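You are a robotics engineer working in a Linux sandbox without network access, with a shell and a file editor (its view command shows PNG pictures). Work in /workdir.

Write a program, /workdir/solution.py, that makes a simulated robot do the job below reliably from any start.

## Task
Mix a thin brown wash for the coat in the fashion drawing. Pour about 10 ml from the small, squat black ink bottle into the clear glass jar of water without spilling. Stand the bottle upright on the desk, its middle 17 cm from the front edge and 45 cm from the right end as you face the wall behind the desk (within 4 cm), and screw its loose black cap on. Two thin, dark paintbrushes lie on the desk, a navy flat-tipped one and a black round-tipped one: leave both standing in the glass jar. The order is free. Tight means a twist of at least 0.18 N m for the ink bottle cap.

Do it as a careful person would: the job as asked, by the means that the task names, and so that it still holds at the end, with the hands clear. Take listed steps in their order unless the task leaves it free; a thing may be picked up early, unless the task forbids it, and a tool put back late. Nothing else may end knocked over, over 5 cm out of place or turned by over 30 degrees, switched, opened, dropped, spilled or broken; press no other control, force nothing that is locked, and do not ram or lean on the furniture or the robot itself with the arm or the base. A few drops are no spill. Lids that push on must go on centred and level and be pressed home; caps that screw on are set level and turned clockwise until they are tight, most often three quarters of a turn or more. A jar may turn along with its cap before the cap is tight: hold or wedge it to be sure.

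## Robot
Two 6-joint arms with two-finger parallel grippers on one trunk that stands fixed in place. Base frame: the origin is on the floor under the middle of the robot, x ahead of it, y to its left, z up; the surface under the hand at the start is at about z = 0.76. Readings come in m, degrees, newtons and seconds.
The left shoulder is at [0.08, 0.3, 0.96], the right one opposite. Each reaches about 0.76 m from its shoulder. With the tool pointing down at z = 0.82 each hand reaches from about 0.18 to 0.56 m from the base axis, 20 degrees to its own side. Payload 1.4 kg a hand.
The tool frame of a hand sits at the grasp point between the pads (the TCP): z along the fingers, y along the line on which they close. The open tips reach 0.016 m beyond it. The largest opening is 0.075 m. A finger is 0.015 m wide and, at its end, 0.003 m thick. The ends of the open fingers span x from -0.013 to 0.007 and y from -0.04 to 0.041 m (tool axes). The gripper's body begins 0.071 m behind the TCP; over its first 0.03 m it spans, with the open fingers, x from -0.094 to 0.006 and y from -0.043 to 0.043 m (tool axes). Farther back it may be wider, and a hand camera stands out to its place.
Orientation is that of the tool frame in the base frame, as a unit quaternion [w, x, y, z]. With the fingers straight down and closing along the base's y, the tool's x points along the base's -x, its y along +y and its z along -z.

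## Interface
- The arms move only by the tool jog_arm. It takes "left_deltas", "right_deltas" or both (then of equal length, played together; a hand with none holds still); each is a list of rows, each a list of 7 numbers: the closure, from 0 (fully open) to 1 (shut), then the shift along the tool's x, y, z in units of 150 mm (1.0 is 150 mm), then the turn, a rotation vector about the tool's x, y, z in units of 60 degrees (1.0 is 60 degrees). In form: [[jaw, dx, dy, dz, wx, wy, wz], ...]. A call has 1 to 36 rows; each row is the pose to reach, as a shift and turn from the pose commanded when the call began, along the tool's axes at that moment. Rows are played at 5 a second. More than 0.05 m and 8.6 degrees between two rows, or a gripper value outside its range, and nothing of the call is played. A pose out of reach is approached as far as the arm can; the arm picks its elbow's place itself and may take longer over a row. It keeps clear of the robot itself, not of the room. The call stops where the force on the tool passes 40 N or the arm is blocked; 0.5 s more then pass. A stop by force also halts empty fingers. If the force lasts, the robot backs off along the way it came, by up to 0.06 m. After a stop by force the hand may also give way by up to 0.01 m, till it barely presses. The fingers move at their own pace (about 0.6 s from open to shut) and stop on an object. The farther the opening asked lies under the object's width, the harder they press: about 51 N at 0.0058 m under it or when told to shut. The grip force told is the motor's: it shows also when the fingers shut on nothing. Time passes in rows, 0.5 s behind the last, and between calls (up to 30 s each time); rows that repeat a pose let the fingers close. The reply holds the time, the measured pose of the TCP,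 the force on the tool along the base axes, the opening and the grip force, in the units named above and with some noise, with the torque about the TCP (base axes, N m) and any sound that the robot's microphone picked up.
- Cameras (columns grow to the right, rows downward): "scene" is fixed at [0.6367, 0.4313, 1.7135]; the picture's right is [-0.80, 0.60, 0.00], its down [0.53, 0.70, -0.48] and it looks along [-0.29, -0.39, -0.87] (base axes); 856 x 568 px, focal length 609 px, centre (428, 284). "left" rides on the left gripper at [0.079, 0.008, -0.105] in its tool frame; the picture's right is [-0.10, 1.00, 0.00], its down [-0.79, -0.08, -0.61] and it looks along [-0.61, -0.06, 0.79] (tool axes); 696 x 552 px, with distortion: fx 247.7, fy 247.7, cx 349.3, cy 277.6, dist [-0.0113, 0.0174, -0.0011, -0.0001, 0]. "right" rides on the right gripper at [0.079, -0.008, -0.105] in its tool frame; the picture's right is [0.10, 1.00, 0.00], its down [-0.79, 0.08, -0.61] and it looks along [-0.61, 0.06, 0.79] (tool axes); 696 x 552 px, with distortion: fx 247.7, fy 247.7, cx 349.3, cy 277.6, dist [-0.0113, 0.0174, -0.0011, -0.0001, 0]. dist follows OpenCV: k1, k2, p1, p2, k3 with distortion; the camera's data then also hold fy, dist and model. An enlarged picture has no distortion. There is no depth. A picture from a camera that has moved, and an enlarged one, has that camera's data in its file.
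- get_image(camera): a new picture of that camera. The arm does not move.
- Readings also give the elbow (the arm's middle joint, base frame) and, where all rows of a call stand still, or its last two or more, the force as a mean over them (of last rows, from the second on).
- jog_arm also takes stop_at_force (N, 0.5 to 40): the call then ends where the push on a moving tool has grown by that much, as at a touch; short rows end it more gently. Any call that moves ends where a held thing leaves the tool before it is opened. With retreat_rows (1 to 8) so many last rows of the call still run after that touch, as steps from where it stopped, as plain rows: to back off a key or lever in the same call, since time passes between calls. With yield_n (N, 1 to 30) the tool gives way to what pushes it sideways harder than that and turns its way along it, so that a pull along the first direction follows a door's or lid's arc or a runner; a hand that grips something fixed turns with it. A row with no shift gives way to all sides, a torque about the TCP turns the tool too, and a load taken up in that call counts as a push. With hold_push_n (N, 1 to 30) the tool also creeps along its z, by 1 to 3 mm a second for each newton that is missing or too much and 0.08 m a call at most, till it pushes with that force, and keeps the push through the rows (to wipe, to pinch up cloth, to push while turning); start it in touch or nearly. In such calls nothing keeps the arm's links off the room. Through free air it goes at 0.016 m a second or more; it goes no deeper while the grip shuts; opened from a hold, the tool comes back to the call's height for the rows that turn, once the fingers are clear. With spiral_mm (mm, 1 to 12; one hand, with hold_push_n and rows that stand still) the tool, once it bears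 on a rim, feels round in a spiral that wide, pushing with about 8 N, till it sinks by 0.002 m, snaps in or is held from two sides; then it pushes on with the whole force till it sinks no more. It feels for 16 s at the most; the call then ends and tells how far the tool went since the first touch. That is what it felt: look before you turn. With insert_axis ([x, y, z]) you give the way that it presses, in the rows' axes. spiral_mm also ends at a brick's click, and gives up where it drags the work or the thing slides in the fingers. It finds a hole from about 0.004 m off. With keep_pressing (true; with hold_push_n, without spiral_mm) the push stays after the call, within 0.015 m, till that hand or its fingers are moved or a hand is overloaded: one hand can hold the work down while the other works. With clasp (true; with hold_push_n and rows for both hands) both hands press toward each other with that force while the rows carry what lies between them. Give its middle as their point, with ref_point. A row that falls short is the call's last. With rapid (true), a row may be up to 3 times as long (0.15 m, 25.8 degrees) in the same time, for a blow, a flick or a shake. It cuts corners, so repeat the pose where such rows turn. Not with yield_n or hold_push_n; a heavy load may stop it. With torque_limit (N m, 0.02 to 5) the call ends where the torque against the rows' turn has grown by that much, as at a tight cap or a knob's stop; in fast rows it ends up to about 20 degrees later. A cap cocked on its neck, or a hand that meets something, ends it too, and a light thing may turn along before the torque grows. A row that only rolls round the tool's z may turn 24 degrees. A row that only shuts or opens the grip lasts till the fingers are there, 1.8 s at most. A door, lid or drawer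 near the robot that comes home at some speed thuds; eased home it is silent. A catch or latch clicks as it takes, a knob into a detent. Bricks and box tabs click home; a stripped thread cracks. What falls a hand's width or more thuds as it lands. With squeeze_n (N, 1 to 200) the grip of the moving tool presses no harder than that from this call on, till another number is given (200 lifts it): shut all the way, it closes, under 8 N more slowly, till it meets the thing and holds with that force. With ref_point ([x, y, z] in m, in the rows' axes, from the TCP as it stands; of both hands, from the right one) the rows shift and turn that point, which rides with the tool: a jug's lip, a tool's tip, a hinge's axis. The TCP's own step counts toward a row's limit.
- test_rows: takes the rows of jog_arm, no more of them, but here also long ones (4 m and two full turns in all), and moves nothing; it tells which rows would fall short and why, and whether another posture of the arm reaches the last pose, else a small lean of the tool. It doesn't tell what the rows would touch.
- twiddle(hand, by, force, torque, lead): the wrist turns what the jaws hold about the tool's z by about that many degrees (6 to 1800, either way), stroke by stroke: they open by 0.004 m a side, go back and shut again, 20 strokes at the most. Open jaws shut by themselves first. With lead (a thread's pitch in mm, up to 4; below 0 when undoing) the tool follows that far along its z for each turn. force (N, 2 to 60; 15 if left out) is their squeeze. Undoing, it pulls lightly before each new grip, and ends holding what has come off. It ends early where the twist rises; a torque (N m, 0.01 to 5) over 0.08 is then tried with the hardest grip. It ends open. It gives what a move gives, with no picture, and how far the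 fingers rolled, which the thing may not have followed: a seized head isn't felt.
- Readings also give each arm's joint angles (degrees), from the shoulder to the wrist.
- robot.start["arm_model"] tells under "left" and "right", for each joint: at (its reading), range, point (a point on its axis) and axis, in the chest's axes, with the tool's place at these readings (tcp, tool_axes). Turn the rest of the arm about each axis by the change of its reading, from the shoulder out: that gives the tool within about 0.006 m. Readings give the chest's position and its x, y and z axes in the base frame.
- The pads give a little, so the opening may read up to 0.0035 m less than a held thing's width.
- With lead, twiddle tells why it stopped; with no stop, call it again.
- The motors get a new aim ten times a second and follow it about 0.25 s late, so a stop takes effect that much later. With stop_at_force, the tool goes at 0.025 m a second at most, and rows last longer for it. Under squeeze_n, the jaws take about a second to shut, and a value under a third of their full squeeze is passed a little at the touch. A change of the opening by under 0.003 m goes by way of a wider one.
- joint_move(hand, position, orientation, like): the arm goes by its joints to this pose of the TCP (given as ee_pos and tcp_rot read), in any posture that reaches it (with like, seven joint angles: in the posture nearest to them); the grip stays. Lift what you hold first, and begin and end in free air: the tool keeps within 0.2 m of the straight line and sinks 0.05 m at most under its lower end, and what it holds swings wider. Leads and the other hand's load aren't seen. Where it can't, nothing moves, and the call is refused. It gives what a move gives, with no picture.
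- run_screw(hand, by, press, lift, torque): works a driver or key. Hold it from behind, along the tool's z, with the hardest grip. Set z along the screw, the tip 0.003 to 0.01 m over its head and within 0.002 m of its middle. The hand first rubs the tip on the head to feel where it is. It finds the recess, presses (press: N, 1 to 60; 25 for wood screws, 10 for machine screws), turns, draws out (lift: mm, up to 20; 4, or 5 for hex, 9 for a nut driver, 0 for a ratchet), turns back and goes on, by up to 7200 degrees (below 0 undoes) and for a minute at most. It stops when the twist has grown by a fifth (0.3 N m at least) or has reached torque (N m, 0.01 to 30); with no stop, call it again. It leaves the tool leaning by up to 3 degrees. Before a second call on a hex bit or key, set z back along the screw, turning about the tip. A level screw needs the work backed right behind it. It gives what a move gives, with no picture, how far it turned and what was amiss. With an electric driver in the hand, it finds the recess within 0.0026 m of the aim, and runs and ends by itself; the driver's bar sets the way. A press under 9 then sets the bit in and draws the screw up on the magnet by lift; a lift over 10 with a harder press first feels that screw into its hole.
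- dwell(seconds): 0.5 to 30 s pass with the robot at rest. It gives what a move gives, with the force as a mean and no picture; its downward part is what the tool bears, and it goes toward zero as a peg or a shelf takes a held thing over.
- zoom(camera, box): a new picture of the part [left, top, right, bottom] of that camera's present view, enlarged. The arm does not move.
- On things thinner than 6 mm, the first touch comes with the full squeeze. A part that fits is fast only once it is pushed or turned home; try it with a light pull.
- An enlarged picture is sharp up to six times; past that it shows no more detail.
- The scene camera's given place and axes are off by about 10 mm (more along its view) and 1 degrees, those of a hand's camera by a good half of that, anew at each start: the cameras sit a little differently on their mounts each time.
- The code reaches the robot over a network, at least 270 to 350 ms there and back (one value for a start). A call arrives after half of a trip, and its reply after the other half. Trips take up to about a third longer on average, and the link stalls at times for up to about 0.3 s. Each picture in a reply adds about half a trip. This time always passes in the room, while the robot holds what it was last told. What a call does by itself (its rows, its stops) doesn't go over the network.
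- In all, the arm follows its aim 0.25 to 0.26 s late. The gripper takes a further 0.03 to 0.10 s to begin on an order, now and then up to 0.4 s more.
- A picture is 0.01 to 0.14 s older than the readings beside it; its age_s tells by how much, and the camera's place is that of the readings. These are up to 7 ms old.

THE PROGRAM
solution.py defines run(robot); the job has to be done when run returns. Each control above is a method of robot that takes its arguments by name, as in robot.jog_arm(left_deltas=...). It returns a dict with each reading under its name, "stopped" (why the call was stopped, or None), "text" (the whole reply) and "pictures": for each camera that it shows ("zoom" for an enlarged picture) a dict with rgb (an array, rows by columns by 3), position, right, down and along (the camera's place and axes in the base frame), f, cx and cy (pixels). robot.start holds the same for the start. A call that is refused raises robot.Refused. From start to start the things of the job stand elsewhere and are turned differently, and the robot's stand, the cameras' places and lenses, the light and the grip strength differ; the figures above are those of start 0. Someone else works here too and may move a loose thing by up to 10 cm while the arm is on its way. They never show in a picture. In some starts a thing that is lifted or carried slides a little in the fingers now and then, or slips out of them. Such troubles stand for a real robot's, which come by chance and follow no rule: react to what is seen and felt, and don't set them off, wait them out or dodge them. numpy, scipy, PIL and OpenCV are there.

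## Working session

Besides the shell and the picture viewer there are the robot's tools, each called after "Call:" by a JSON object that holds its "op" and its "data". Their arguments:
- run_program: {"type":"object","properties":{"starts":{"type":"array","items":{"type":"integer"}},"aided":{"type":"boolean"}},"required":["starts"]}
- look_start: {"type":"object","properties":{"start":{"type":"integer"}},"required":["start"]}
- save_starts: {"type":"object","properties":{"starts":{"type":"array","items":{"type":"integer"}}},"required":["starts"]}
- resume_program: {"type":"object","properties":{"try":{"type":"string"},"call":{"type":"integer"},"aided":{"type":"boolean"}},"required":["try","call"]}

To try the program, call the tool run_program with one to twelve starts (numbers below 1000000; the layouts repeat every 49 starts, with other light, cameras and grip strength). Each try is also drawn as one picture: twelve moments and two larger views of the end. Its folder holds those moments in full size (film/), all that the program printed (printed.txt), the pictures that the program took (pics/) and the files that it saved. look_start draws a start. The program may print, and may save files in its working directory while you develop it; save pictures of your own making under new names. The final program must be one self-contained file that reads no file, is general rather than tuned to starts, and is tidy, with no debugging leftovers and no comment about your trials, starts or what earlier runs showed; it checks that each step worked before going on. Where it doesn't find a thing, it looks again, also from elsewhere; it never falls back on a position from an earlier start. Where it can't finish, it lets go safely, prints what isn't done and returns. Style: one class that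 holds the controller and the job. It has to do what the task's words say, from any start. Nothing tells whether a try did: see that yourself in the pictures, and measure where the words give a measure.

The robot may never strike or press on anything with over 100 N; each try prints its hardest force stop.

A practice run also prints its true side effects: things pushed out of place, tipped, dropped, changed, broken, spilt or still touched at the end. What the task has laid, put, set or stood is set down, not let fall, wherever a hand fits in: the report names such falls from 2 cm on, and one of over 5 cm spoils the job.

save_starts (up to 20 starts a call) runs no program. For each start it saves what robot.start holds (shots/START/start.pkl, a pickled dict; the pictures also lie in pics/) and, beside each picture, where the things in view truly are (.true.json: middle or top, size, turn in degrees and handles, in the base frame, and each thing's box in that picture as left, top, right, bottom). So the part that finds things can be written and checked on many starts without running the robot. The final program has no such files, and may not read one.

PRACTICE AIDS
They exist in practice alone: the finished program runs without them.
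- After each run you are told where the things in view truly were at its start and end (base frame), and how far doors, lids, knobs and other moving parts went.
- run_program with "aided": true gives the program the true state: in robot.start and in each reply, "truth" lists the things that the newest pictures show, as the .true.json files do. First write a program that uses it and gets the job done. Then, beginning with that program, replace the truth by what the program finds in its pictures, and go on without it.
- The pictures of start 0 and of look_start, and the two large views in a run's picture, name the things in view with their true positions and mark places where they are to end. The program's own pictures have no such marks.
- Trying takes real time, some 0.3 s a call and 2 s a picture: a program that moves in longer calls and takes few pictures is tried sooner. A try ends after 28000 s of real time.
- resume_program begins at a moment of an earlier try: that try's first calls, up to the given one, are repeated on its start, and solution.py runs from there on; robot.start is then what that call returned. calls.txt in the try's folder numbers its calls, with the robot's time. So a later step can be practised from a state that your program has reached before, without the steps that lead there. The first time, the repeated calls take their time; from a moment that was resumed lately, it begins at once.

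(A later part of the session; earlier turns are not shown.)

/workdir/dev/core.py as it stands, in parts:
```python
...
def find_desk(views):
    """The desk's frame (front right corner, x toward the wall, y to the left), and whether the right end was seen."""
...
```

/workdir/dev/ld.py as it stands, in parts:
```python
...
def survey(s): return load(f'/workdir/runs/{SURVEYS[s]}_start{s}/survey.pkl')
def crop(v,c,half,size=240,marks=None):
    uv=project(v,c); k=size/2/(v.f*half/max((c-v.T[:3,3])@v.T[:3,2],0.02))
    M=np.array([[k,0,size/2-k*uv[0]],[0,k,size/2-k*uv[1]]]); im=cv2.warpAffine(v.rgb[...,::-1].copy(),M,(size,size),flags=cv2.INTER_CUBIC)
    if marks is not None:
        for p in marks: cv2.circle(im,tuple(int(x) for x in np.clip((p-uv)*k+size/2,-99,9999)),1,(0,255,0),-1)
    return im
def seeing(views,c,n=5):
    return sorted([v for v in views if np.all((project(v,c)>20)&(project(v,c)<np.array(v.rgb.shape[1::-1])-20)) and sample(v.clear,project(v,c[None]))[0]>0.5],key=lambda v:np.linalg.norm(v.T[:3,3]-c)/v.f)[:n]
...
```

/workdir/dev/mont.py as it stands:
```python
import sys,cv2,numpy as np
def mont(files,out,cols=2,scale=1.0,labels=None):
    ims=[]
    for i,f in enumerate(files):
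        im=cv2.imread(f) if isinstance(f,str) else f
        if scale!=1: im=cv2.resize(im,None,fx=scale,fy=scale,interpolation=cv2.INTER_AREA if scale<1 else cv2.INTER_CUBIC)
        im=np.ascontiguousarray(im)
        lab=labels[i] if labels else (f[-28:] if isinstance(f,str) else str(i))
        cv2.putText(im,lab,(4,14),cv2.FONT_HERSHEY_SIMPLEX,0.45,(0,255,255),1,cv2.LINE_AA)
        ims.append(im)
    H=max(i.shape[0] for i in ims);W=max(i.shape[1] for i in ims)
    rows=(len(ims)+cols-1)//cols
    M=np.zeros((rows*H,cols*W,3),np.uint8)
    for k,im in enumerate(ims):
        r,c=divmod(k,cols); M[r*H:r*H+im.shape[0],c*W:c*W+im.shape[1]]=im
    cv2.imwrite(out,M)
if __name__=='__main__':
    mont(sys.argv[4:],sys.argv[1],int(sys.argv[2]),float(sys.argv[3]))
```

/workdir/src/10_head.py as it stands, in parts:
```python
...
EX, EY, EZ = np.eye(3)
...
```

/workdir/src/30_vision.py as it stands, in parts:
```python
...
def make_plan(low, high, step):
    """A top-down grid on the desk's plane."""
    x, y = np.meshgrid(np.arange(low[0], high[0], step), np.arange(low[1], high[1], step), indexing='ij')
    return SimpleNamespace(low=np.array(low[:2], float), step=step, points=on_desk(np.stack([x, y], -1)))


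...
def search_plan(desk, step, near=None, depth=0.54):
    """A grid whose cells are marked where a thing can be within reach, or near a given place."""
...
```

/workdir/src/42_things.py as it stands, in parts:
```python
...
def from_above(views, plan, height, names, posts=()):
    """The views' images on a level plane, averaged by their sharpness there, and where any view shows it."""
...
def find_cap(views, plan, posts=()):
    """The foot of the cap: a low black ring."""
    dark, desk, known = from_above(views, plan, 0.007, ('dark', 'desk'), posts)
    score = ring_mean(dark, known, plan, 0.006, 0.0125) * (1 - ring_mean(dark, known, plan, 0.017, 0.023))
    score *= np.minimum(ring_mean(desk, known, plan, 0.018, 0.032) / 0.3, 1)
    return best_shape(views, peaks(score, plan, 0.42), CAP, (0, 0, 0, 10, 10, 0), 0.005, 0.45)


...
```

```bash
cd /workdir && cat dev/devbase.py dev/ld.py dev/e1.py dev/e5.py dev/e6.py dev/e4.py dev/build.sh dev/mk.sh dev/py
```

```text
# ================= dev harness
import pickle, time, traceback, os


def START0():
    return pickle.load(open('/workdir/shots/0/start.pkl', 'rb'))


class Slim(pickle.Pickler):
    def reducer_override(self, o):
        if isinstance(o, SimpleNamespace) and hasattr(o, 'rgb'):
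            return SimpleNamespace, (), {k: v for k, v in vars(o).items() if not (isinstance(v, np.ndarray) and v.shape[:2] == o.rgb.shape[:2] and k not in ('rgb', 'clear'))}
        return NotImplemented


def views_in(o):
    if isinstance(o, SimpleNamespace) and hasattr(o, 'rgb'): yield o
    elif isinstance(o, dict):
        for v in o.values(): yield from views_in(v)
    elif isinstance(o, (list, tuple)):
        for v in o: yield from views_in(v)


def fatten(v):
    if not hasattr(v, 'light'):
        for k, x in vars(make_view(dict(rgb=v.rgb, f=v.f, cx=0, cy=0), v.T)).items():
            if not hasattr(v, k): setattr(v, k, x)


class Dev(InkWash):
    count = 0
    log = None

    def call(self, name, **a):
        r = super().call(name, **a)
        self.count += 1
        if self.log is not None and 'left_ee_pos' in r:
            self.log.append(dict(n=self.count, name=name, args={k: v for k, v in a.items() if 'deltas' not in k},
                                 r={k: v for k, v in r.items() if k not in ('pictures',)},
                                 aim={h: np.array(self.aim[h]) for h in SIDE}))
        return r

    def dump(self, name, **extra):
        d = {k: v for k, v in vars(self).items() if k not in ('robot',)}
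        d['count'] = self.count
        d['plan'] = None
        with open(name + '.pkl', 'wb') as f:
            Slim(f).dump((d, extra))
        print('DUMP', name, 'after call', self.count, 't', self.now['time_s'])

    @classmethod
    def restore(cls, robot, path):
        self = cls.__new__(cls)
        d, extra = pickle.load(open(path, 'rb'))
        d.pop('lead', None); d.setdefault('command', dict(d['aim'])); d.setdefault('press', {h: 0.0 for h in SIDE})
        vars(self).update(d)
        self.plan = InkWash(SimpleNamespace(start=START0())).plan
        for v in views_in((d, extra)): fatten(v)
        self.robot = robot
        return self, extra


def save(name, view):
    cv2.imwrite(name + '.png', np.ascontiguousarray(view.rgb[..., ::-1]))

def tru(reply, *names):
    return [t for t in reply.get('truth', []) if any(n in t['name'] for n in names)]

np.set_printoptions(precision=3, suppress=True, linewidth=200)


def setup(robot, path):
    job, ex = Dev.restore(robot, path); job.log = []
    views = ex['tiles'] + ex['views']
    job.desk = find_desk([ex['whole']] + views)[0]; job.floor = DESK + 0.008
    pl = search_plan(job.desk, 0.002)
    job.water = find_jar(views, pl); job.jar = on_desk(job.water); job.bottle = find_bottle(views, pl)
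    job.cap = find_cap(views, search_plan(job.desk, 0.001))
    job.posts = dict(jar=(job.jar, 0.042, DESK + 0.11), bottle=(job.bottle, 0.024, DESK + 0.05))
    desk, known = from_above(views, job.plan, 0.004, ('desk',))
    lit = ((desk < 0.5) & known & (np.linalg.norm(job.plan.points - job.cap, axis=-1) > 0.0165)).astype(np.float32)
    job.litter = cv2.GaussianBlur(lit, (0, 0), 1.5)
    return job


def marked(name, view, T, profile):
    im = np.ascontiguousarray(view.rgb[..., ::-1]).copy()
    for p in project(view, outline(view, T, profile)[0]): cv2.circle(im, tuple(int(x) for x in np.clip(p + .5, -99, 9999)), 1, (0, 255, 0), -1)
    cv2.imwrite(name + '.png', im)


def close(job, name, hand, T, spread, profile=CAP, more=()):
    v = job.zoom(hand, job.camera(hand), around(apply(T, profile[-1, 1] / 2 * EZ), profile[:, 0].max() + 0.015), 116)
    N, sup = fit_shape([v, *more], T, profile, spread, 0.005)
    marked(name, v, N, profile); D = inv(T) @ N
    print(name, 'sup %.2f' % sup, D[:3, 3] * 1000, turn_of(D[:3, :3]))
    return N


def state(job, h, tag='', names=('ink bottle',)):
    r = job.now; T = job.tcp(h)
    print(tag, 'p', np.round(T[:3, 3] * 1000, 1), 'yaw %.1f tilt %.1f' % (heading_of(T[:3, 0]), np.degrees(np.arccos(-T[2, 2]))), 'lead', np.round(job.lead(h), 2), 'F', r.get(h + '_mean force', r[h + '_force']), 'M', r[h + '_torque'], r['stopped'] or '',
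          [(t['centre'], t['yaw'], t['tilt']) for t in tru(r, *names)], [l for l in r['text'].split('\n') if 'sound' in l or 'heard' in l])
import sys,pickle; sys.path.insert(0,'/workdir/dev')
import numpy as np, cv2
from util import start,deskT,truth,mont
from core import *
np.set_printoptions(precision=2,suppress=True,linewidth=200)
exec(open('/workdir/dev/devbase.py').read())
def load(path): return Dev.restore(None,path)
def qs(r,hand):
    j,s=r[hand+'_joint angles'],SIDE[hand]
    return np.array([-s*j[0],j[1],j[3],j[4],-s*(j[5]-90),-s*j[6]])
SURVEYS={0:'007',9:'007',2:'012',15:'012',19:'012',24:'012',32:'012',35:'012',43:'012',47:'012'}
def survey(s): return load(f'/workdir/runs/{SURVEYS[s]}_start{s}/survey.pkl')
def crop(v,c,half,size=240,marks=None):
    uv=project(v,c); k=size/2/(v.f*half/max((c-v.T[:3,3])@v.T[:3,2],0.02))
    M=np.array([[k,0,size/2-k*uv[0]],[0,k,size/2-k*uv[1]]]); im=cv2.warpAffine(v.rgb[...,::-1].copy(),M,(size,size),flags=cv2.INTER_CUBIC)
    if marks is not None:
        for p in marks: cv2.circle(im,tuple(int(x) for x in np.clip((p-uv)*k+size/2,-99,9999)),1,(0,255,0),-1)
    return im
def seeing(views,c,n=5):
    return sorted([v for v in views if np.all((project(v,c)>20)&(project(v,c)<np.array(v.rgb.shape[1::-1])-20)) and sample(v.clear,project(v,c[None]))[0]>0.5],key=lambda v:np.linalg.norm(v.T[:3,3]-c)/v.f)[:n]
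def gauge(s,ex):
    E,ok=find_desk([ex['whole']]+ex['tiles']+ex['views']); return shifted(E,E[:3,:3]@(0,0.0025,0))@inv(deskT(s))
_truth=truth
def truth(s):
    t=_truth(s); D=deskT(s); yaw=turn_of(D[:3,:3])[2]
    for n,c,a in (('ink bottle cap',(0.414,0.642,0.766),-90),('navy flat brush',(0.069,0.67,0.763),-90),('black round brush',(0.23,0.87,0.763),90),
                  ('navy fine liner',(0.406,0.61,0.765),-48),('charcoal pencil',(0.428,0.568,0.764),-37)):
        t.setdefault(n,dict(centre=apply(D,np.array(c)),yaw=a+yaw))
    return t
def fatten(v):
    for k,x in vars(make_view(dict(rgb=v.rgb,f=v.f,cx=0,cy=0),v.T)).items():
        if k not in ('centre','dist','clear','hand','T'): setattr(v,k,x)
def gauge(s,ex):
    E,ok=find_desk([ex['whole']]+ex['tiles']+ex['views']); return E@inv(deskT(s))

def run(robot):
    job = Dev(robot); job.log = []
    np.set_printoptions(precision=2, suppress=True, linewidth=200)
    t = time.process_time()
    try:
        whole, tiles, views = job.survey()
    except Exception:
        traceback.print_exc(file=__import__('sys').stdout); job.dump('fail'); return
    print('cpu', time.process_time() - t, 'fixes', [v.hand for v in job.fixes].count('left'), len(job.fixes))
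    for h in SIDE:
        print(h, job.errors[h])
        m = job.arm_misfit(h, job.errors[h], [v for v in job.fixes if v.hand == h])
        print('  rms', np.sqrt(np.mean(m[18:-4] ** 2)), 'tips', m[-4:])
    job.dump('survey', whole=whole, tiles=tiles, views=views)

def run(robot):
    job = setup(robot, '/workdir/runs/012_start15/survey.pkl')
    h, o = 'left', 'right'
    cap = job.cap
    def close(name, hand, T, spread, profile=CAP, more=()):
        v = job.zoom(hand, job.camera(hand), around(apply(T, profile[-1, 1] / 2 * EZ), profile[:, 0].max() + 0.015), 116)
        N, sup = fit_shape([v, *more], T, profile, spread, 0.005)
        marked(name, v, N, profile); D = inv(T) @ N
        print(name, 'sup %.2f' % sup, D[:3, 3] * 1000, turn_of(D[:3, :3]))
        return N
    hd, ln = grid(np.arange(-180, 180, 5), np.arange(0, 53, 2.5)); G = pinches(cap + 0.002 * EZ, leaning(hd, ln))
    sc = job.ease(h, np.stack([G, backed(G, 0.04, 0.02)], 1), 0.04, ('desk',)) - 4 * job.crowding(G, 0.04); k = np.argmax(sc)
    print(hd[k], ln[k], sc[k]); G = G[k]
    job.jaw[h] = 0.042
    job.travel(h, backed(G, 0.04, 0.02)); job.settle(h, backed(G, 0.04, 0.02), 0.0015)
    v = job.look(h); save('a0', v); print('fix', v.match is not None)
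    C = close('a1', h, pose(p=cap), (0, 0, 0, 5, 5, 2))
    G = shifted(G, C[:3, 3] - cap)
    print(job.slide(h, shifted(G, 0.004 * EZ), tolerance=0.001))
    C2 = close('a2', h, C, (0, 0, 0, 3, 3, 2))
    G = shifted(G, (C2 - C)[:3, 3]); print(job.settle(h, G, 0.0008))
    print('grip', job.grip(h, 0, 25, 7), job.now[h + '_force'])
    C3 = close('a3', h, C2, (0, 0, 0, 3, 3, 2)); held = inv(job.tcp(h)) @ C3
    print(held)
    job.slide(h, backed(G, 0.04, 0.04))
    C4 = close('a4', h, job.tcp(h) @ held, (3, 3, 0, 2, 2, 2))
    # handover
    n = 40000; rg = np.random.default_rng(0)
    place = rg.uniform((0.25, -0.15, 0.84), (0.55, 0.15, 0.95), (n, 3))
    R = leaning(rg.uniform(-120, 60, n), rg.uniform(0, 100, n)) @ rot(EZ, rg.uniform(-180, 180, n))
    give = pose(R, place)
    across = np.cross(held[:3, 2], EY) * rg.choice((-1, 1), (n, 1)); z = np.tile(held[:3, 2], (n, 1))
    rel = pose(np.stack([np.cross(across, z), across, z], -1), apply(held, (0, 0, 0.0095 - TIP)))
    take = give @ rel
    qg, qt, qb = job.solve(h, give), job.solve(o, take), job.solve(o, backed(take, 0.04))
    jr = np.min([joint_room(q) for q in (qg, qt, qb, job.solve(h, backed(give, 0.04)))], 0)
    best = None
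    for k in np.argsort(-jr)[:150]:
        r = min(job.room(h, qg[k], ignore=('other',))[0], job.room(o, qt[k], 0.045, ignore=('other',))[0], job.room(o, qb[k], 0.045, other=qg[k])[0] + 0.01)
        mutual = job.room(o, qt[k], 0.045, other=qg[k])[0]
        s = min(jr[k] / 20, 1) + min(r / 0.03, 1) - 3 * (place[k, 2] - DESK)
        if best is None or s > best[0]: best = (s, k, r, mutual)
    k = best[1]; print(best, jr[k], place[k], qg[k], qt[k], (jr > 5).sum())
    job.travel(h, give[k]); job.settle(h, give[k], 0.002)
    job.jaw[o] = 0.045
    job.travel(o, backed(take[k], 0.04))
    T = job.tcp(h) @ rel[k]; job.settle(o, backed(T, 0.04), 0.0015)
    save('b0', job.look(o, fix=False)); save('b0l', job.look(h, fix=False))
    C5 = close('b1', o, job.tcp(h) @ held, (2, 2, 0, 3, 3, 3))
    C6 = close('b2', h, job.tcp(h) @ held, (2, 2, 0, 3, 3, 3))
    sv = job.zoom('scene', job.scene, around(T[:3, 3], 0.08), 140); marked('b3', sv, job.tcp(h) @ held, CAP)
    print(job.slide(o, job.tcp(h) @ rel[k], tolerance=0.0008))
    save('b4', job.look(o, fix=False))
    print('grip', job.grip(o, 0, 30, 7), job.now[o + '_force'])
    held2 = inv(job.tcp(o)) @ job.tcp(h) @ held; print(held2)
    job.grip(h, 0.05); job.slide(h, backed(job.tcp(h), 0.045))
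    job.park(h)
    B = job.bottle
    hd = np.arange(-180, 180, 5.); G = pose(leaning(hd, 0 * hd), B + 0.08 * EZ)
    sc = job.ease(o, G[:, None], ignore=('bottle',)); k = np.argmax(sc - 0.002 * np.abs(job.solve(o, G)[:, 5] + 60)); print(hd[k], sc[k], job.solve(o, G[k]))
    job.travel(o, G[k]); job.settle(o, G[k])
    C7 = close('c0', o, job.tcp(o) @ held2, (2, 2, 0, 1.5, 0.3, 1.5))
    B2 = close('c1', o, pose(p=B), (0, 0, 0, 3, 3, 1), BOTTLE)
    sv = job.zoom('scene', job.scene, around(B + 0.04 * EZ, 0.05), 140); marked('c2', sv, C7, CAP)
    print(tru(job.call('get_image', camera=o), 'ink bottle'))
    job.dump('over', held=inv(job.tcp(o)) @ C7, held0=held2, B=B2)

def run(robot):
    job, ex = Dev.restore(robot, '/workdir/runs/013_start15/over.pkl'); job.log = []
    h = 'right'; B = ex['B'][:3, 3]; T0 = job.tcp(h)
    job.slide(h, shifted(T0, -0.06 * T0[:3, 0] + 0.01 * EZ)); job.call('dwell', seconds=0.5)
    B = close(job, 'a0', h, pose(p=B), (0, 0, 0, 3, 3, 1), BOTTLE)[:3, 3]
    C = close(job, 'a1', h, job.tcp(h) @ ex['held0'], (1, 1, 0, 2, 0.3, 2)); held = inv(job.tcp(h)) @ C
    def at(yaw, z):   # cap's top at height z over the bottle's foot
        R = leaning(yaw, 0); return pose(R, B + z * EZ - R @ held[:3, 3])
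    yaw = 105
    job.slide(h, at(yaw, 0.066), 0.8, tolerance=0.0006, point=held[:3, 3]); job.call('get_image', camera=h); state(job, h, 'over')
    job.slide(h, at(yaw, 0.053), 0.15); state(job, h, 'on')
    job.send(h, [job.aim[h]] * 4, press=6); state(job, h, 'p6')
    job.send(h, [job.aim[h]] * 4, press=14); state(job, h, 'p14')
    for stroke in range(3):
        for k in range(7):
            T = job.tcp(h); c = apply(T, held[:3, 3]); y0 = yaw - 30 * k
            R = leaning(np.linspace(y0, y0 - 30, 16), np.zeros(16))
            job.follow(h, job.solve(h, pose(R, c - R @ held[:3, 3])), 1.0); state(job, h, 'turn')
            if abs(job.now[h + '_torque'][2]) > 0.45: break
        job.call('dwell', seconds=1); state(job, h, 'dwell')
        job.send(h, [job.joints(h)] * 5, press=0); state(job, h, 'p0')
        job.grip(h, 0.045); T = job.tcp(h); c = apply(T, held[:3, 3])
        save(f's{stroke}', job.zoom(h, job.camera(h), around(B + 0.04 * EZ, 0.035), 116))
        job.dump(f'stroke{stroke}', B=B, held=held)
        if stroke == 2: break
        R = leaning(np.linspace(heading_of(-T[:3, 0]) % 360 - 360 * (heading_of(-T[:3, 0]) % 360 > yaw + 5), yaw, 100), np.zeros(100))
        job.follow(h, job.solve(h, pose(R, c + 0.002 * EZ - R @ held[:3, 3]))); job.settle(h, pose(R[-1], c - R[-1] @ held[:3, 3])); state(job, h, 'back')
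        print(job.grip(h, 0, 40, 7))
        job.send(h, [job.aim[h]] * 6, press=(14, 24)[stroke]); state(job, h, 'press')

def run(robot):
    job, ex = Dev.restore(robot, '/workdir/runs/009_start0/prepour.pkl'); job.log = []
    jar, head = ex['jar'], ex['head']; h = 'right'
    def pour_pose(tilt):
        R = leaning(head, tilt); t = np.radians(tilt)
        lip = jar + (0.108 + 0.016 + 0.048 * max(np.cos(t), 0) + 0.012 * np.sin(t)) * EZ
        return pose(R, lip - R @ (0.011, 0, -0.026) - max(0, 40 - tilt) / 40 * 0.08 * rot(EZ, head)[:, 0])
    n = 30000; rg = np.random.default_rng(1)
    az = rg.uniform(-180, 180, n); far = rg.uniform(0.17, 0.3, n)
    cam = jar + far[:, None] * rot(EZ, az)[:, :, 0] + rg.uniform(0.062, 0.085, n)[:, None] * EZ
    R = leaning(rg.uniform(-120, 60, n), rg.uniform(40, 100, n)) @ rot(EZ, rg.uniform(-70, 70, n))
    M = job.mount('left'); T = pose(R, cam - R @ M[:3, 3]); C = R @ M[:3, :3]
    d = unit(np.einsum('nij,ni->nj', C, jar + 0.06 * EZ - cam))
    q = job.solve('left', T)
    ok = (joint_room(q) > 4) & (np.abs(d[:, 0]) < 0.6) & (d[:, 1] < -0.3) & (d[:, 2] > 0.7)
    q, az, far = q[ok], az[ok], far[ok]
    r = np.min([job.room('left', q, other=job.solve(h, pour_pose(t))) for t in (30, 90)], 0)
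    s = np.minimum(r, 0.02) * 100 + np.abs(np.sin(np.radians(az - head))) - far
    k = np.argmax(s); print(ok.sum(), q[k], r[k], az[k], far[k])
    job.travel('left', q[k])
    job.send('left', [job.joints('left')] * 2)
    a = np.radians(np.arange(0, 360, 30))
    pts = np.r_[jar + np.c_[0.045 * np.cos(a), 0.045 * np.sin(a), a * 0], jar + np.c_[0.045 * np.cos(a), 0.045 * np.sin(a), a * 0 + 0.11]]
    out = []
    def shot(name):
        v = job.zoom('left', job.tcp('left') @ job.mount('left'), pts, 116); save('l' + name, v)
        w = job.zoom('scene', job.scene, pts, 140); save('s' + name, w)
        out.append((name, np.degrees(np.arccos(-job.tcp(h)[2, 2])), job.now['time_s'], v, w))
        print(name, out[-1][1:3])
    last = 0
    for tilt in (70, 76, 78, 80, 82, 84, 86, 88, 90, 92):
        path = job.solve(h, np.array([pour_pose(t) for t in np.linspace(last, tilt, 30)])); last = tilt
        st = job.follow(h, path, 0.4)
        job.call('dwell', seconds=4.0)
        shot(str(tilt))
    job.call('dwell', seconds=20.0); shot('92b')
    job.follow(h, job.solve(h, np.array([pour_pose(t) for t in np.linspace(last, 0, 40)])), 1)
    for k in range(3):
        job.call('dwell', seconds=10.0); shot(f'end{k}')
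    job.dump('poured', out=out, jar=jar)
#!/bin/bash
cd /workdir; cat src/[1-8]*.py ${1:-src/90_run.py} > solution.py; cat src/[1-8]*.py > dev/core.py; python3 -m py_compile solution.py && echo built
#!/bin/bash
cd /workdir; cat dev/devbase.py $1 > /tmp/tail.py; dev/build.sh /tmp/tail.py
#!/bin/bash
cd /workdir; PYTHONPATH=$PYTHONPATH:/workdir/dev exec python3 "$@"
```

View /workdir/start0/pics/000_scene.png

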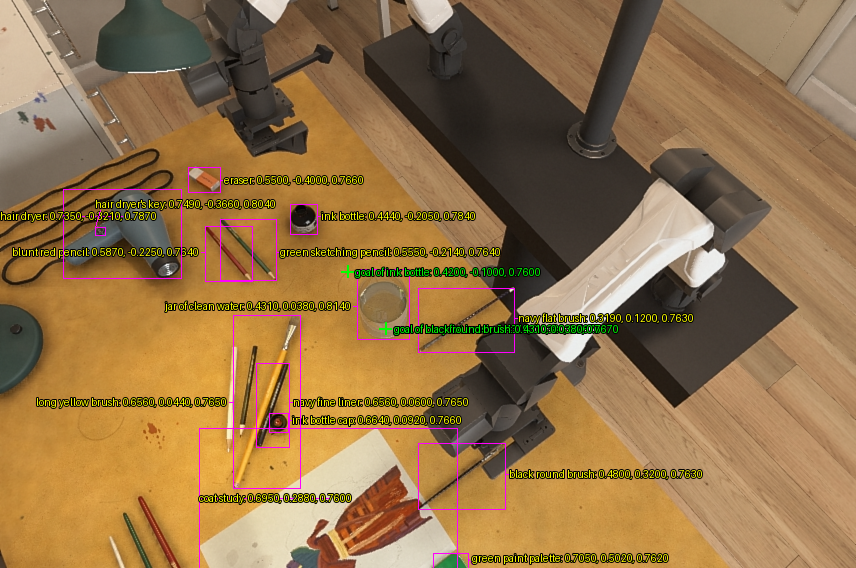

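```bash
cd /workdir && ls runs runs/015_start15 runs/013_start15 && cat runs/015_start15/printed.txt | cut -c1-220 | head -50; cat runs/013_start15/printed.txt | cut -c1-250 | head -40; cat dev/util.py
```

```text
runs:
004_start2
005_start15
005_start2
005_start7
006_start2
007_start0
007_start32
007_start9
008_start0
009_start0
010_start0
011_start0
012_start15
012_start17
012_start19
012_start2
012_start24
012_start32
012_start35
012_start43
012_start47
012_start5
013_start15
014_start15
015_start15

runs/013_start15:
a0.png
a1.png
a2.png
a3.png
a4.png
b0.png
b0l.png
b1.png
b2.png
b3.png
b4.png
c0.png
c1.png
c2.png
calls.txt
film
film.png
over.pkl
pics
printed.txt
solution.py

runs/015_start15:
a0.png
a1.png
calls.txt
film
film.png
pics
printed.txt
s0.png
s1.png
s2.png
solution.py
stroke0.pkl
stroke1.pkl
stroke2.pkl
a0 sup 0.43 [-0.253  0.443 -0.529] [ 0. -0. -0.]
a1 sup 1.00 [ 0.788 -0.     2.899] [-0.101  0.177 -0.   ]
over p [ 447.6 -359.3  833.7] yaw -74.9 tilt 0.1 lead [ 0.21 -0.6   0.05 -0.1   0.07 -0.  ] F [2.2, 0.7, -1.0] M [0.05, -0.01, 0.0]  [([0.451, -0.356, 0.784], 164.0, 0), ([0.451, -0.358, 0.821], 60.0, 0)] []
on p [ 447.9 -358.   822.6] yaw -74.8 tilt 0.2 lead [ 0.13  0.84  0.08 -0.02  0.15  0.35] F [0.0, -0.7, 1.8] M [0.02, 0.02, 0.0]  [([0.451, -0.356, 0.784], 164.0, 0), ([0.451, -0.357, 0.81], 60.0, 0)] []
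p6 p [ 446.2 -357.1  818.4] yaw -74.9 tilt 0.5 lead [ 0.22  0.38 -0.19  0.19  0.45  0.25] F [-1.3, 0.3, 6.4] M [0.01, -0.1, -0.04]  [([0.45, -0.356, 0.784], 164.0, 0), ([0.45, -0.356, 0.807], 60.0, 0)] []
p14 p [ 445.4 -356.3  817.1] yaw -74.9 tilt 0.7 lead [ 0.05  0.21 -0.22  0.09  0.55  0.15] F [-3.5, -0.9, 14.2] M [0.07, -0.07, 0.0]  [([0.45, -0.356, 0.784], 163.0, 0), ([0.45, -0.356, 0.807], 60.0, 0)] []
turn p [ 447.1 -354.6  817.1] yaw -104.1 tilt 0.1 lead [-0.09  0.29 -0.2   0.42  0.62  0.77] F [-5.7, -1.1, 14.1] M [0.18, 0.02, 0.12]  [([0.45, -0.356, 0.784], 163.0, 0), ([0.45, -0.356, 0.807], 31.0, 0)] []
turn p [ 448.1 -356.1  816.7] yaw -134.9 tilt 0.3 lead [-0.06  0.28 -0.29  0.86  0.29  0.55] F [-2.7, -0.6, 13.0] M [0.05, 0.08, 0.05]  [([0.45, -0.356, 0.784], 163.0, 0), ([0.45, -0.356, 0.807], 0.0, 1)] []
turn p [ 448.9 -357.8  816.4] yaw -165.1 tilt 0.1 lead [-0.01  0.17 -0.12  0.65  0.11  0.41] F [-5.6, 0.7, 13.7] M [0.04, -0.01, 0.07]  [([0.45, -0.356, 0.784], 162.0, 0), ([0.45, -0.356, 0.806], -30.0, 0)] []
turn p [ 449.  -359.2  816.1] yaw 165.2 tilt 0.4 lead [-0.15  0.19 -0.08  0.61 -0.3   0.52] F [-0.2, -0.3, 14.3] M [0.07, 0.03, 0.04]  [([0.45, -0.356, 0.784], 162.0, 0), ([0.45, -0.356, 0.806], -60.0, 0)] []
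turn p [ 448.1 -361.3  816. ] yaw 135.3 tilt 0.3 lead [-0.08 -0.46  0.34 -0.04 -0.68  0.72] F [2.4, -0.1, 13.0] M [0.04, 0.05, 0.09]  [([0.45, -0.356, 0.784], 162.0, 0), ([0.45, -0.356, 0.806], -90.0, 0)] []
turn p [ 446.9 -361.6  815.9] yaw 105.2 tilt 0.1 lead [-0.1  -0.41  0.26  0.06 -0.84  0.62] F [3.2, -0.8, 13.9] M [0.03, 0.03, 0.05]  [([0.45, -0.356, 0.784], 162.0, 0), ([0.45, -0.356, 0.806], -120.0, 0)] []
turn p [ 445.  -361.6  815.6] yaw 75.0 tilt 0.4 lead [ 0.08 -0.46  0.21 -0.3  -0.67  0.54] F [-0.3, -0.3, 12.9] M [0.03, -0.03, 0.08]  [([0.45, -0.356, 0.784], 161.0, 0), ([0.45, -0.356, 0.805], -150.0, 0)] []
dwell p [ 445.2 -361.4  815.5] yaw 75.0 tilt 0.3 lead [ 0.06 -0.45  0.18 -0.22 -0.66  0.54] F [0.52, -0.41, 12.67] M [-0.03, 0.04, 0.04]  [([0.45, -0.356, 0.784], 161.0, 0), ([0.45, -0.356, 0.805], -150.0, 0)] []
p0 p [ 446.5 -360.9  817.7] yaw 75.0 tilt 0.5 lead [-0.06  0.18  0.22 -0.12  0.29  0.  ] F [-0.3, -0.4, 0.3] M [0.01, -0.06, -0.04]  [([0.45, -0.356, 0.784], 161.0, 0), ([0.45, -0.356, 0.805], -150.0, 0)] []
DUMP stroke0 after call 133 t 264.4
back p [ 447.  -358.1  817.5] yaw -75.0 tilt 0.4 lead [-0.   -0.67 -0.4  -0.19  0.08 -0.31] F [1.7, 0.0, -1.6] M [-0.02, 0.05, -0.05]  [([0.45, -0.356, 0.784], 161.0, 0), ([0.45, -0.356, 0.805], -150.0, 0)] []
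0.0254
press p [ 447.4 -356.9  816.6] yaw -74.7 tilt 0.8 lead [-0.11 -0.82 -0.31 -0.22  0.47 -0.01] F [4.2, -0.5, 10.2] M [-0.02, 0.13, 0.04]  [([0.451, -0.355, 0.784], 161.0, 0), ([0.451, -0.355, 0.805], -150.0, 1)] []
turn p [ 448.1 -356.9  815.6] yaw -104.7 tilt 0.4 lead [ 0.11  0.22 -0.11  0.2   0.77  0.66] F [1.7, -0.7, 13.2] M [0.11, 0.12, 0.07]  [([0.451, -0.355, 0.784], 161.0, 0), ([0.451, -0.355, 0.805], 180.0, 0)] []
turn p [ 448.1 -357.1  815.3] yaw -134.7 tilt 0.1 lead [-0.2   0.34 -0.38  0.42  0.65  0.64] F [-3.9, 0.5, 13.3] M [0.15, 0.02, 0.07]  [([0.451, -0.355, 0.784], 161.0, 0), ([0.451, -0.355, 0.805], 150.0, 1)] []
turn p [ 448.5 -357.7  814.9] yaw -164.8 tilt 0.2 lead [-0.2   0.12 -0.1   0.41  0.69  0.57] F [-0.2, 0.4, 13.1] M [0.21, -0.02, 0.06]  [([0.451, -0.355, 0.784], 160.0, 0), ([0.451, -0.355, 0.805], 120.0, 1)] []
turn p [ 448.6 -358.8  814.6] yaw 165.0 tilt 0.2 lead [-0.18 -0.05  0.28  0.19  0.55  0.44] F [-1.8, 0.4, 12.7] M [0.13, -0.07, 0.05]  [([0.451, -0.355, 0.784], 160.0, 0), ([0.451, -0.355, 0.804], 89.0, 1)] []
turn p [ 447.9 -357.5  814.6] yaw 135.7 tilt 0.3 lead [-0.36 -0.27  0.22 -0.02  0.76  0.87] F [-3.4, 1.4, 11.6] M [-0.01, -0.11, 0.13]  [([0.451, -0.353, 0.784], 142.0, 0), ([0.451, -0.353, 0.804], 60.0, 0)] []
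turn p [ 448.9 -356.7  814.6] yaw 105.7 tilt 0.5 lead [-0.37 -0.23  0.13  0.62  0.83  0.93] F [2.7, 0.8, 14.1] M [0.01, 0.05, 0.14]  [([0.453, -0.352, 0.784], 112.0, 0), ([0.453, -0.352, 0.804], 30.0, 0)] []
turn p [ 449.7 -356.8  814.7] yaw 75.9 tilt 0.4 lead [-0.26 -0.42  0.49  0.15  0.6   1.22] F [3.4, 0.2, 13.8] M [0.01, 0.02, 0.15]  [([0.454, -0.352, 0.784], 82.0, 0), ([0.454, -0.352, 0.804], 0.0, 0)] []
dwell p [ 449.7 -356.9  814.7] yaw 75.8 tilt 0.4 lead [-0.25 -0.42  0.47  0.13  0.59  1.12] F [2.6, -0.04, 13.89] M [-0.01, -0.01, 0.09]  [([0.454, -0.352, 0.784], 82.0, 0), ([0.454, -0.352, 0.804], 0.0, 0)] []
p0 p [ 451.  -355.8  817. ] yaw 75.9 tilt 0.6 lead [-0.07  0.19  0.18 -0.11  0.49  0.1 ] F [-2.0, 0.8, 0.6] M [-0.05, -0.07, -0.04]  [([0.454, -0.352, 0.784], 82.0, 0), ([0.454, -0.352, 0.804], 0.0, 0)] []
DUMP stroke1 after call 148 t 299.0
back p [ 451.7 -353.7  816.4] yaw -74.8 tilt 0.4 lead [-0.09 -1.02  0.4  -0.35  0.26 -0.09] F [0.8, -0.1, -0.6] M [0.01, -0.02, -0.07]  [([0.454, -0.352, 0.784], 82.0, 0), ([0.454, -0.352, 0.804], 0.0, 0)] []
0.0254
press p [ 448.4 -352.2  813.2] yaw -74.9 tilt 1.2 lead [-0.08 -1.01 -0.3  -0.16  0.95 -0.09] F [0.4, -1.2, 20.6] M [0.04, -0.06, 0.03]  [([0.454, -0.352, 0.784], 82.0, 0), ([0.454, -0.352, 0.804], 0.0, 0)] []
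turn p [ 451.3 -350.7  812.6] yaw -103.8 tilt 0.5 lead [-0.2   0.38 -0.25  0.76  1.32  1.35] F [-3.7, -0.9, 23.7] M [0.16, -0.14, 0.22]  [([0.455, -0.351, 0.784], 59.0, 0), ([0.455, -0.351, 0.804], -28.0, 0)] []
turn p [ 453.1 -350.7  812.3] yaw -133.9 tilt 0.3 lead [-0.39  0.37 -0.31  0.84  1.    1.21] F [-2.7, 0.5, 23.7] M [0.16, 0.12, 0.21]  [([0.455, -0.35, 0.784], 30.0, 0), ([0.455, -0.35, 0.804], -57.0, 0)] []
turn p [ 454.4 -353.3  812.2] yaw -164.2 tilt 0.3 lead [-0.17  0.07  0.17  0.41  0.62  1.18] F [-2.2, 0.6, 24.1] M [0.01, 0.07, 0.16]  [([0.456, -0.351, 0.784], 0.0, 0), ([0.456, -0.351, 0.804], -88.0, 0)] []
turn p [ 453.7 -356.5  812.1] yaw 166.0 tilt 0.5 lead [-0.11  0.17  0.51  0.41  0.08  1.42] F [0.9, 0.5, 24.7] M [0.02, 0.08, 0.16]  [([0.455, -0.353, 0.784], -30.0, 0), ([0.455, -0.353, 0.804], -117.0, 0)] []
turn p [ 451.3 -360.   812.2] yaw 136.0 tilt 0.3 lead [ 0.12 -0.35  0.38 -0.12 -0.3   1.6 ] F [2.3, -0.6, 23.2] M [0.07, 0.22, 0.16]  [([0.454, -0.355, 0.784], -60.0, 0), ([0.453, -0.355, 0.804], -147.0, 0)] []
turn p [ 448.1 -361.5  811.6] yaw 105.8 tilt 0.4 lead [ 0.02 -0.36  0.24 -0.17 -0.55  1.3 ] F [3.4, -1.8, 22.9] M [0.04, 0.17, 0.25]  [([0.453, -0.355, 0.784], -89.0, 0), ([0.453, -0.355, 0.804], -177.0, 0)] []
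turn p [ 445.2 -360.   811.1] yaw 76.0 tilt 0.5 lead [-0.01 -0.31 -0.05 -0.01 -0.16  1.5 ] F [1.7, -0.1, 23.5] M [0.08, -0.02, 0.2]  [([0.453, -0.354, 0.784], -119.0, 0), ([0.453, -0.354, 0.804], 154.0, 0)] []
dwell p [ 445.3 -360.   811.1] yaw 75.7 tilt 0.5 lead [-0.01 -0.3  -0.07 -0.03 -0.16  1.2 ] F [1.35, -0.25, 22.72] M [0.02, -0.02, 0.1]  [([0.453, -0.354, 0.784], -119.0, 0), ([0.453, -0.354, 0.804], 153.0, 0)] []
p0 p [ 449.  -359.8  815.6] yaw 75.9 tilt 1.1 lead [ 0.06  0.29  0.59 -0.1   0.57  0.2 ] F [0.5, -0.3, 2.0] M [-0.01, -0.03, -0.04]  [([0.453, -0.354, 0.784], -119.0, 0), ([0.453, -0.354, 0.804], 153.0, 0)] []
DUMP stroke2 after call 163 t 333.6
-45 45.0 1.7548431868304766
fix True
a1 sup 0.66 [-1.574  0.463 -0.711] [-0. -0. -0.]
None
a2 sup 0.69 [ 0.23  -1.077 -0.856] [0. 0. 0.]
0.001255310507496297
grip 0.0257 [3.7, -1.4, -0.7]
a3 sup 0.92 [ 0.775 -1.014  0.645] [0. 0. 0.]
[[-0.483  0.496 -0.721  0.011]
 [ 0.707  0.707  0.013 -0.001]
 [ 0.516 -0.503 -0.693  0.016]
 [ 0.     0.     0.     1.   ]]
a4 sup 0.92 [ 0.297 -0.096 -0.008] [-0.183  0.27  -0.   ]
(np.float64(1.6810935068770405), np.int64(18624), np.float64(0.029937740937982044), np.float64(0.0065873329126696556)) 20.77319874242599 [0.292 0.128 0.866] [ -0.785  19.707 141.178  27.667  57.755 -97.227] [ 41.128  46.081 124.157 -64.209 -52.723  9
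b1 sup 0.00 [0. 0. 0.] [0. 0. 0.]
b2 sup 0.92 [ 0.515 -0.268 -0.047] [-0.241  0.144  0.   ]
None
grip 0.0259 [-0.3, -0.4, 0.2]
[[ 0.709  0.706 -0.003  0.001]
 [-0.706  0.709 -0.004  0.001]
 [-0.001  0.005  1.     0.006]
 [ 0.     0.     0.     1.   ]]
60.0 2.0 [ -1.418  35.952  89.393  54.245   3.087 -59.259]
c0 sup 0.46 [1.589 0.072 2.075] [-0.543  0.531 -0.001]
c1 sup 0.38 [ 0.55  -1.243 -0.271] [-0.  0.  0.]
[{'name': 'ink bottle', 'centre': [0.451, -0.356, 0.784], 'size': [0.046, 0.045, 0.048], 'yaw': 164.0, 'tilt': 0, 'foot_top_z': [0.76, 0.808]}, {'name': 'ink bottle cap', 'centre': [0.45, -0.358, 0.828], 'size': [0.027, 0.026, 0.012], 'yaw': 16.0, 't
DUMP over after call 109 t 224.3
import json,pickle,numpy as np,cv2
from kin import *
from mont import mont
def truth(s):
    d={}
    for c in ['scene','left','right']:
        for x in json.load(open(f'/workdir/shots/{s%49}/pics/000_{c}.true.json'))['things']: d.setdefault(x['name'],x)
    return d
def deskT(s):
    k=truth(s)['front right of the desk']; R=rot(EZ,k['yaw']+90)
    return pose(R,np.array([*k['top'][:2],0])-R@np.array([0.13,0.3,0]))
def start(s): return pickle.load(open(f'/workdir/shots/{s}/start.pkl','rb'))
def camT(c):
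    R=np.c_[c['right'],c['down'],c['along']]; u,_,v=np.linalg.svd(R); return pose(u@v,c['position'])
def proj(c,P,T=None):
    T=camT(c) if T is None else T
    X=(np.atleast_2d(P)-T[:3,3])@T[:3,:3]; x=X[:,0]/X[:,2]; y=X[:,1]/X[:,2]
    if 'dist' in c:
        k1,k2,p1,p2,k3=c['dist']; r=x*x+y*y; g=1+k1*r+k2*r*r
        x,y=x*g+2*p1*x*y+p2*(r+2*x*x),y*g+p1*(r+2*y*y)+2*p2*x*y
    return np.c_[c['cx']+c['f']*x,c['cy']+c.get('fy',c['f'])*y]
```

```bash
cd /workdir && sed -i "s/d.pop('lead', None); d.setdefault('command', dict(d\['aim'\])); d.setdefault('press', {h: 0.0 for h in SIDE})/d.pop('lead', None); d.pop('load', None); d.setdefault('command', dict(d['aim']))/; s/        vars(self).update(d)/        InkWash.__init__(self, SimpleNamespace(start=START0())); d.pop('plan'); vars(self).update(d)/; /self.plan = InkWash/d" dev/devbase.py && dev/build.sh dev/empty.py && cat > dev/t12.py <<'E'
from ld import *
ims=[]
for s in (0,9,2,15,19,24,32,35,43,47):
    job,ex=survey(s); views=ex['tiles']+ex['views']
    job.desk=find_desk([ex['whole']]+views)[0]
    c=find_cap(views,search_plan(job.desk,0.001))
    pl=make_plan(c[:2]-0.02,c[:2]+0.02,0.0005)
    out=[]
    for h in (0.004,0.008,0.012):
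        dark,red,bright,known=from_above(views,pl,h,('dark','red','bright'))
        r=np.linalg.norm((pl.points-c)[...,:2],axis=-1)
        out.append((h,np.round([bright[r<0.004].mean(),bright[(r>0.008)&(r<0.011)].mean(),red[r<0.004].mean(),red[(r>0.008)&(r<0.011)].mean()],2)))
    print(s,*out)
    vs=seeing(views,c,3)
    ims+= [crop(v,c+0.006*EZ,0.025,120) for v in vs]+[np.zeros((120,120,3),np.uint8)]*(3-len(vs))
cv2.imwrite('view/caps.png',np.vstack([np.hstack(ims[i:i+6]) for i in range(0,30,6)]))
E
dev/py dev/t12.py
```

```text
built
0 (0.004, array([0.6 , 0.25, 0.82, 0.27], dtype=float32)) (0.008, array([0.63, 0.21, 0.8 , 0.29], dtype=float32)) (0.012, array([0.6 , 0.22, 0.75, 0.29], dtype=float32))
9 (0.004, array([0.46, 0.19, 0.77, 0.42], dtype=float32)) (0.008, array([0.57, 0.15, 0.79, 0.33], dtype=float32)) (0.012, array([0.41, 0.18, 0.7 , 0.39], dtype=float32))
2 (0.004, array([0.54, 0.26, 0.8 , 0.34], dtype=float32)) (0.008, array([0.6 , 0.22, 0.81, 0.34], dtype=float32)) (0.012, array([0.53, 0.22, 0.73, 0.36], dtype=float32))
15 (0.004, array([0.59, 0.24, 0.87, 0.28], dtype=float32)) (0.008, array([0.62, 0.23, 0.89, 0.28], dtype=float32)) (0.012, array([0.6 , 0.22, 0.89, 0.28], dtype=float32))
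19 (0.004, array([0.46, 0.21, 0.69, 0.44], dtype=float32)) (0.008, array([0.59, 0.15, 0.8 , 0.45], dtype=float32)) (0.012, array([0.36, 0.21, 0.67, 0.47], dtype=float32))
24 (0.004, array([0.49, 0.22, 0.6 , 0.53], dtype=float32)) (0.008, array([0.6 , 0.17, 0.74, 0.56], dtype=float32)) (0.012, array([0.44, 0.23, 0.72, 0.55], dtype=float32))
32 (0.004, array([0.44, 0.2 , 0.77, 0.42], dtype=float32)) (0.008, array([0.56, 0.15, 0.77, 0.41], dtype=float32)) (0.012, array([0.35, 0.2 , 0.68, 0.45], dtype=float32))
35 (0.004, array([0.53, 0.28, 0.78, 0.35], dtype=float32)) (0.008, array([0.6 , 0.24, 0.83, 0.36], dtype=float32)) (0.012, array([0.5 , 0.25, 0.78, 0.36], dtype=float32))
43 (0.004, array([0.53, 0.17, 0.71, 0.48], dtype=float32)) (0.008, array([0.61, 0.14, 0.81, 0.47], dtype=float32)) (0.012, array([0.48, 0.13, 0.75, 0.53], dtype=float32))
47 (0.004, array([0.61, 0.3 , 0.77, 0.36], dtype=float32)) (0.008, array([0.63, 0.26, 0.8 , 0.38], dtype=float32)) (0.012, array([0.59, 0.27, 0.73, 0.39], dtype=float32))
```

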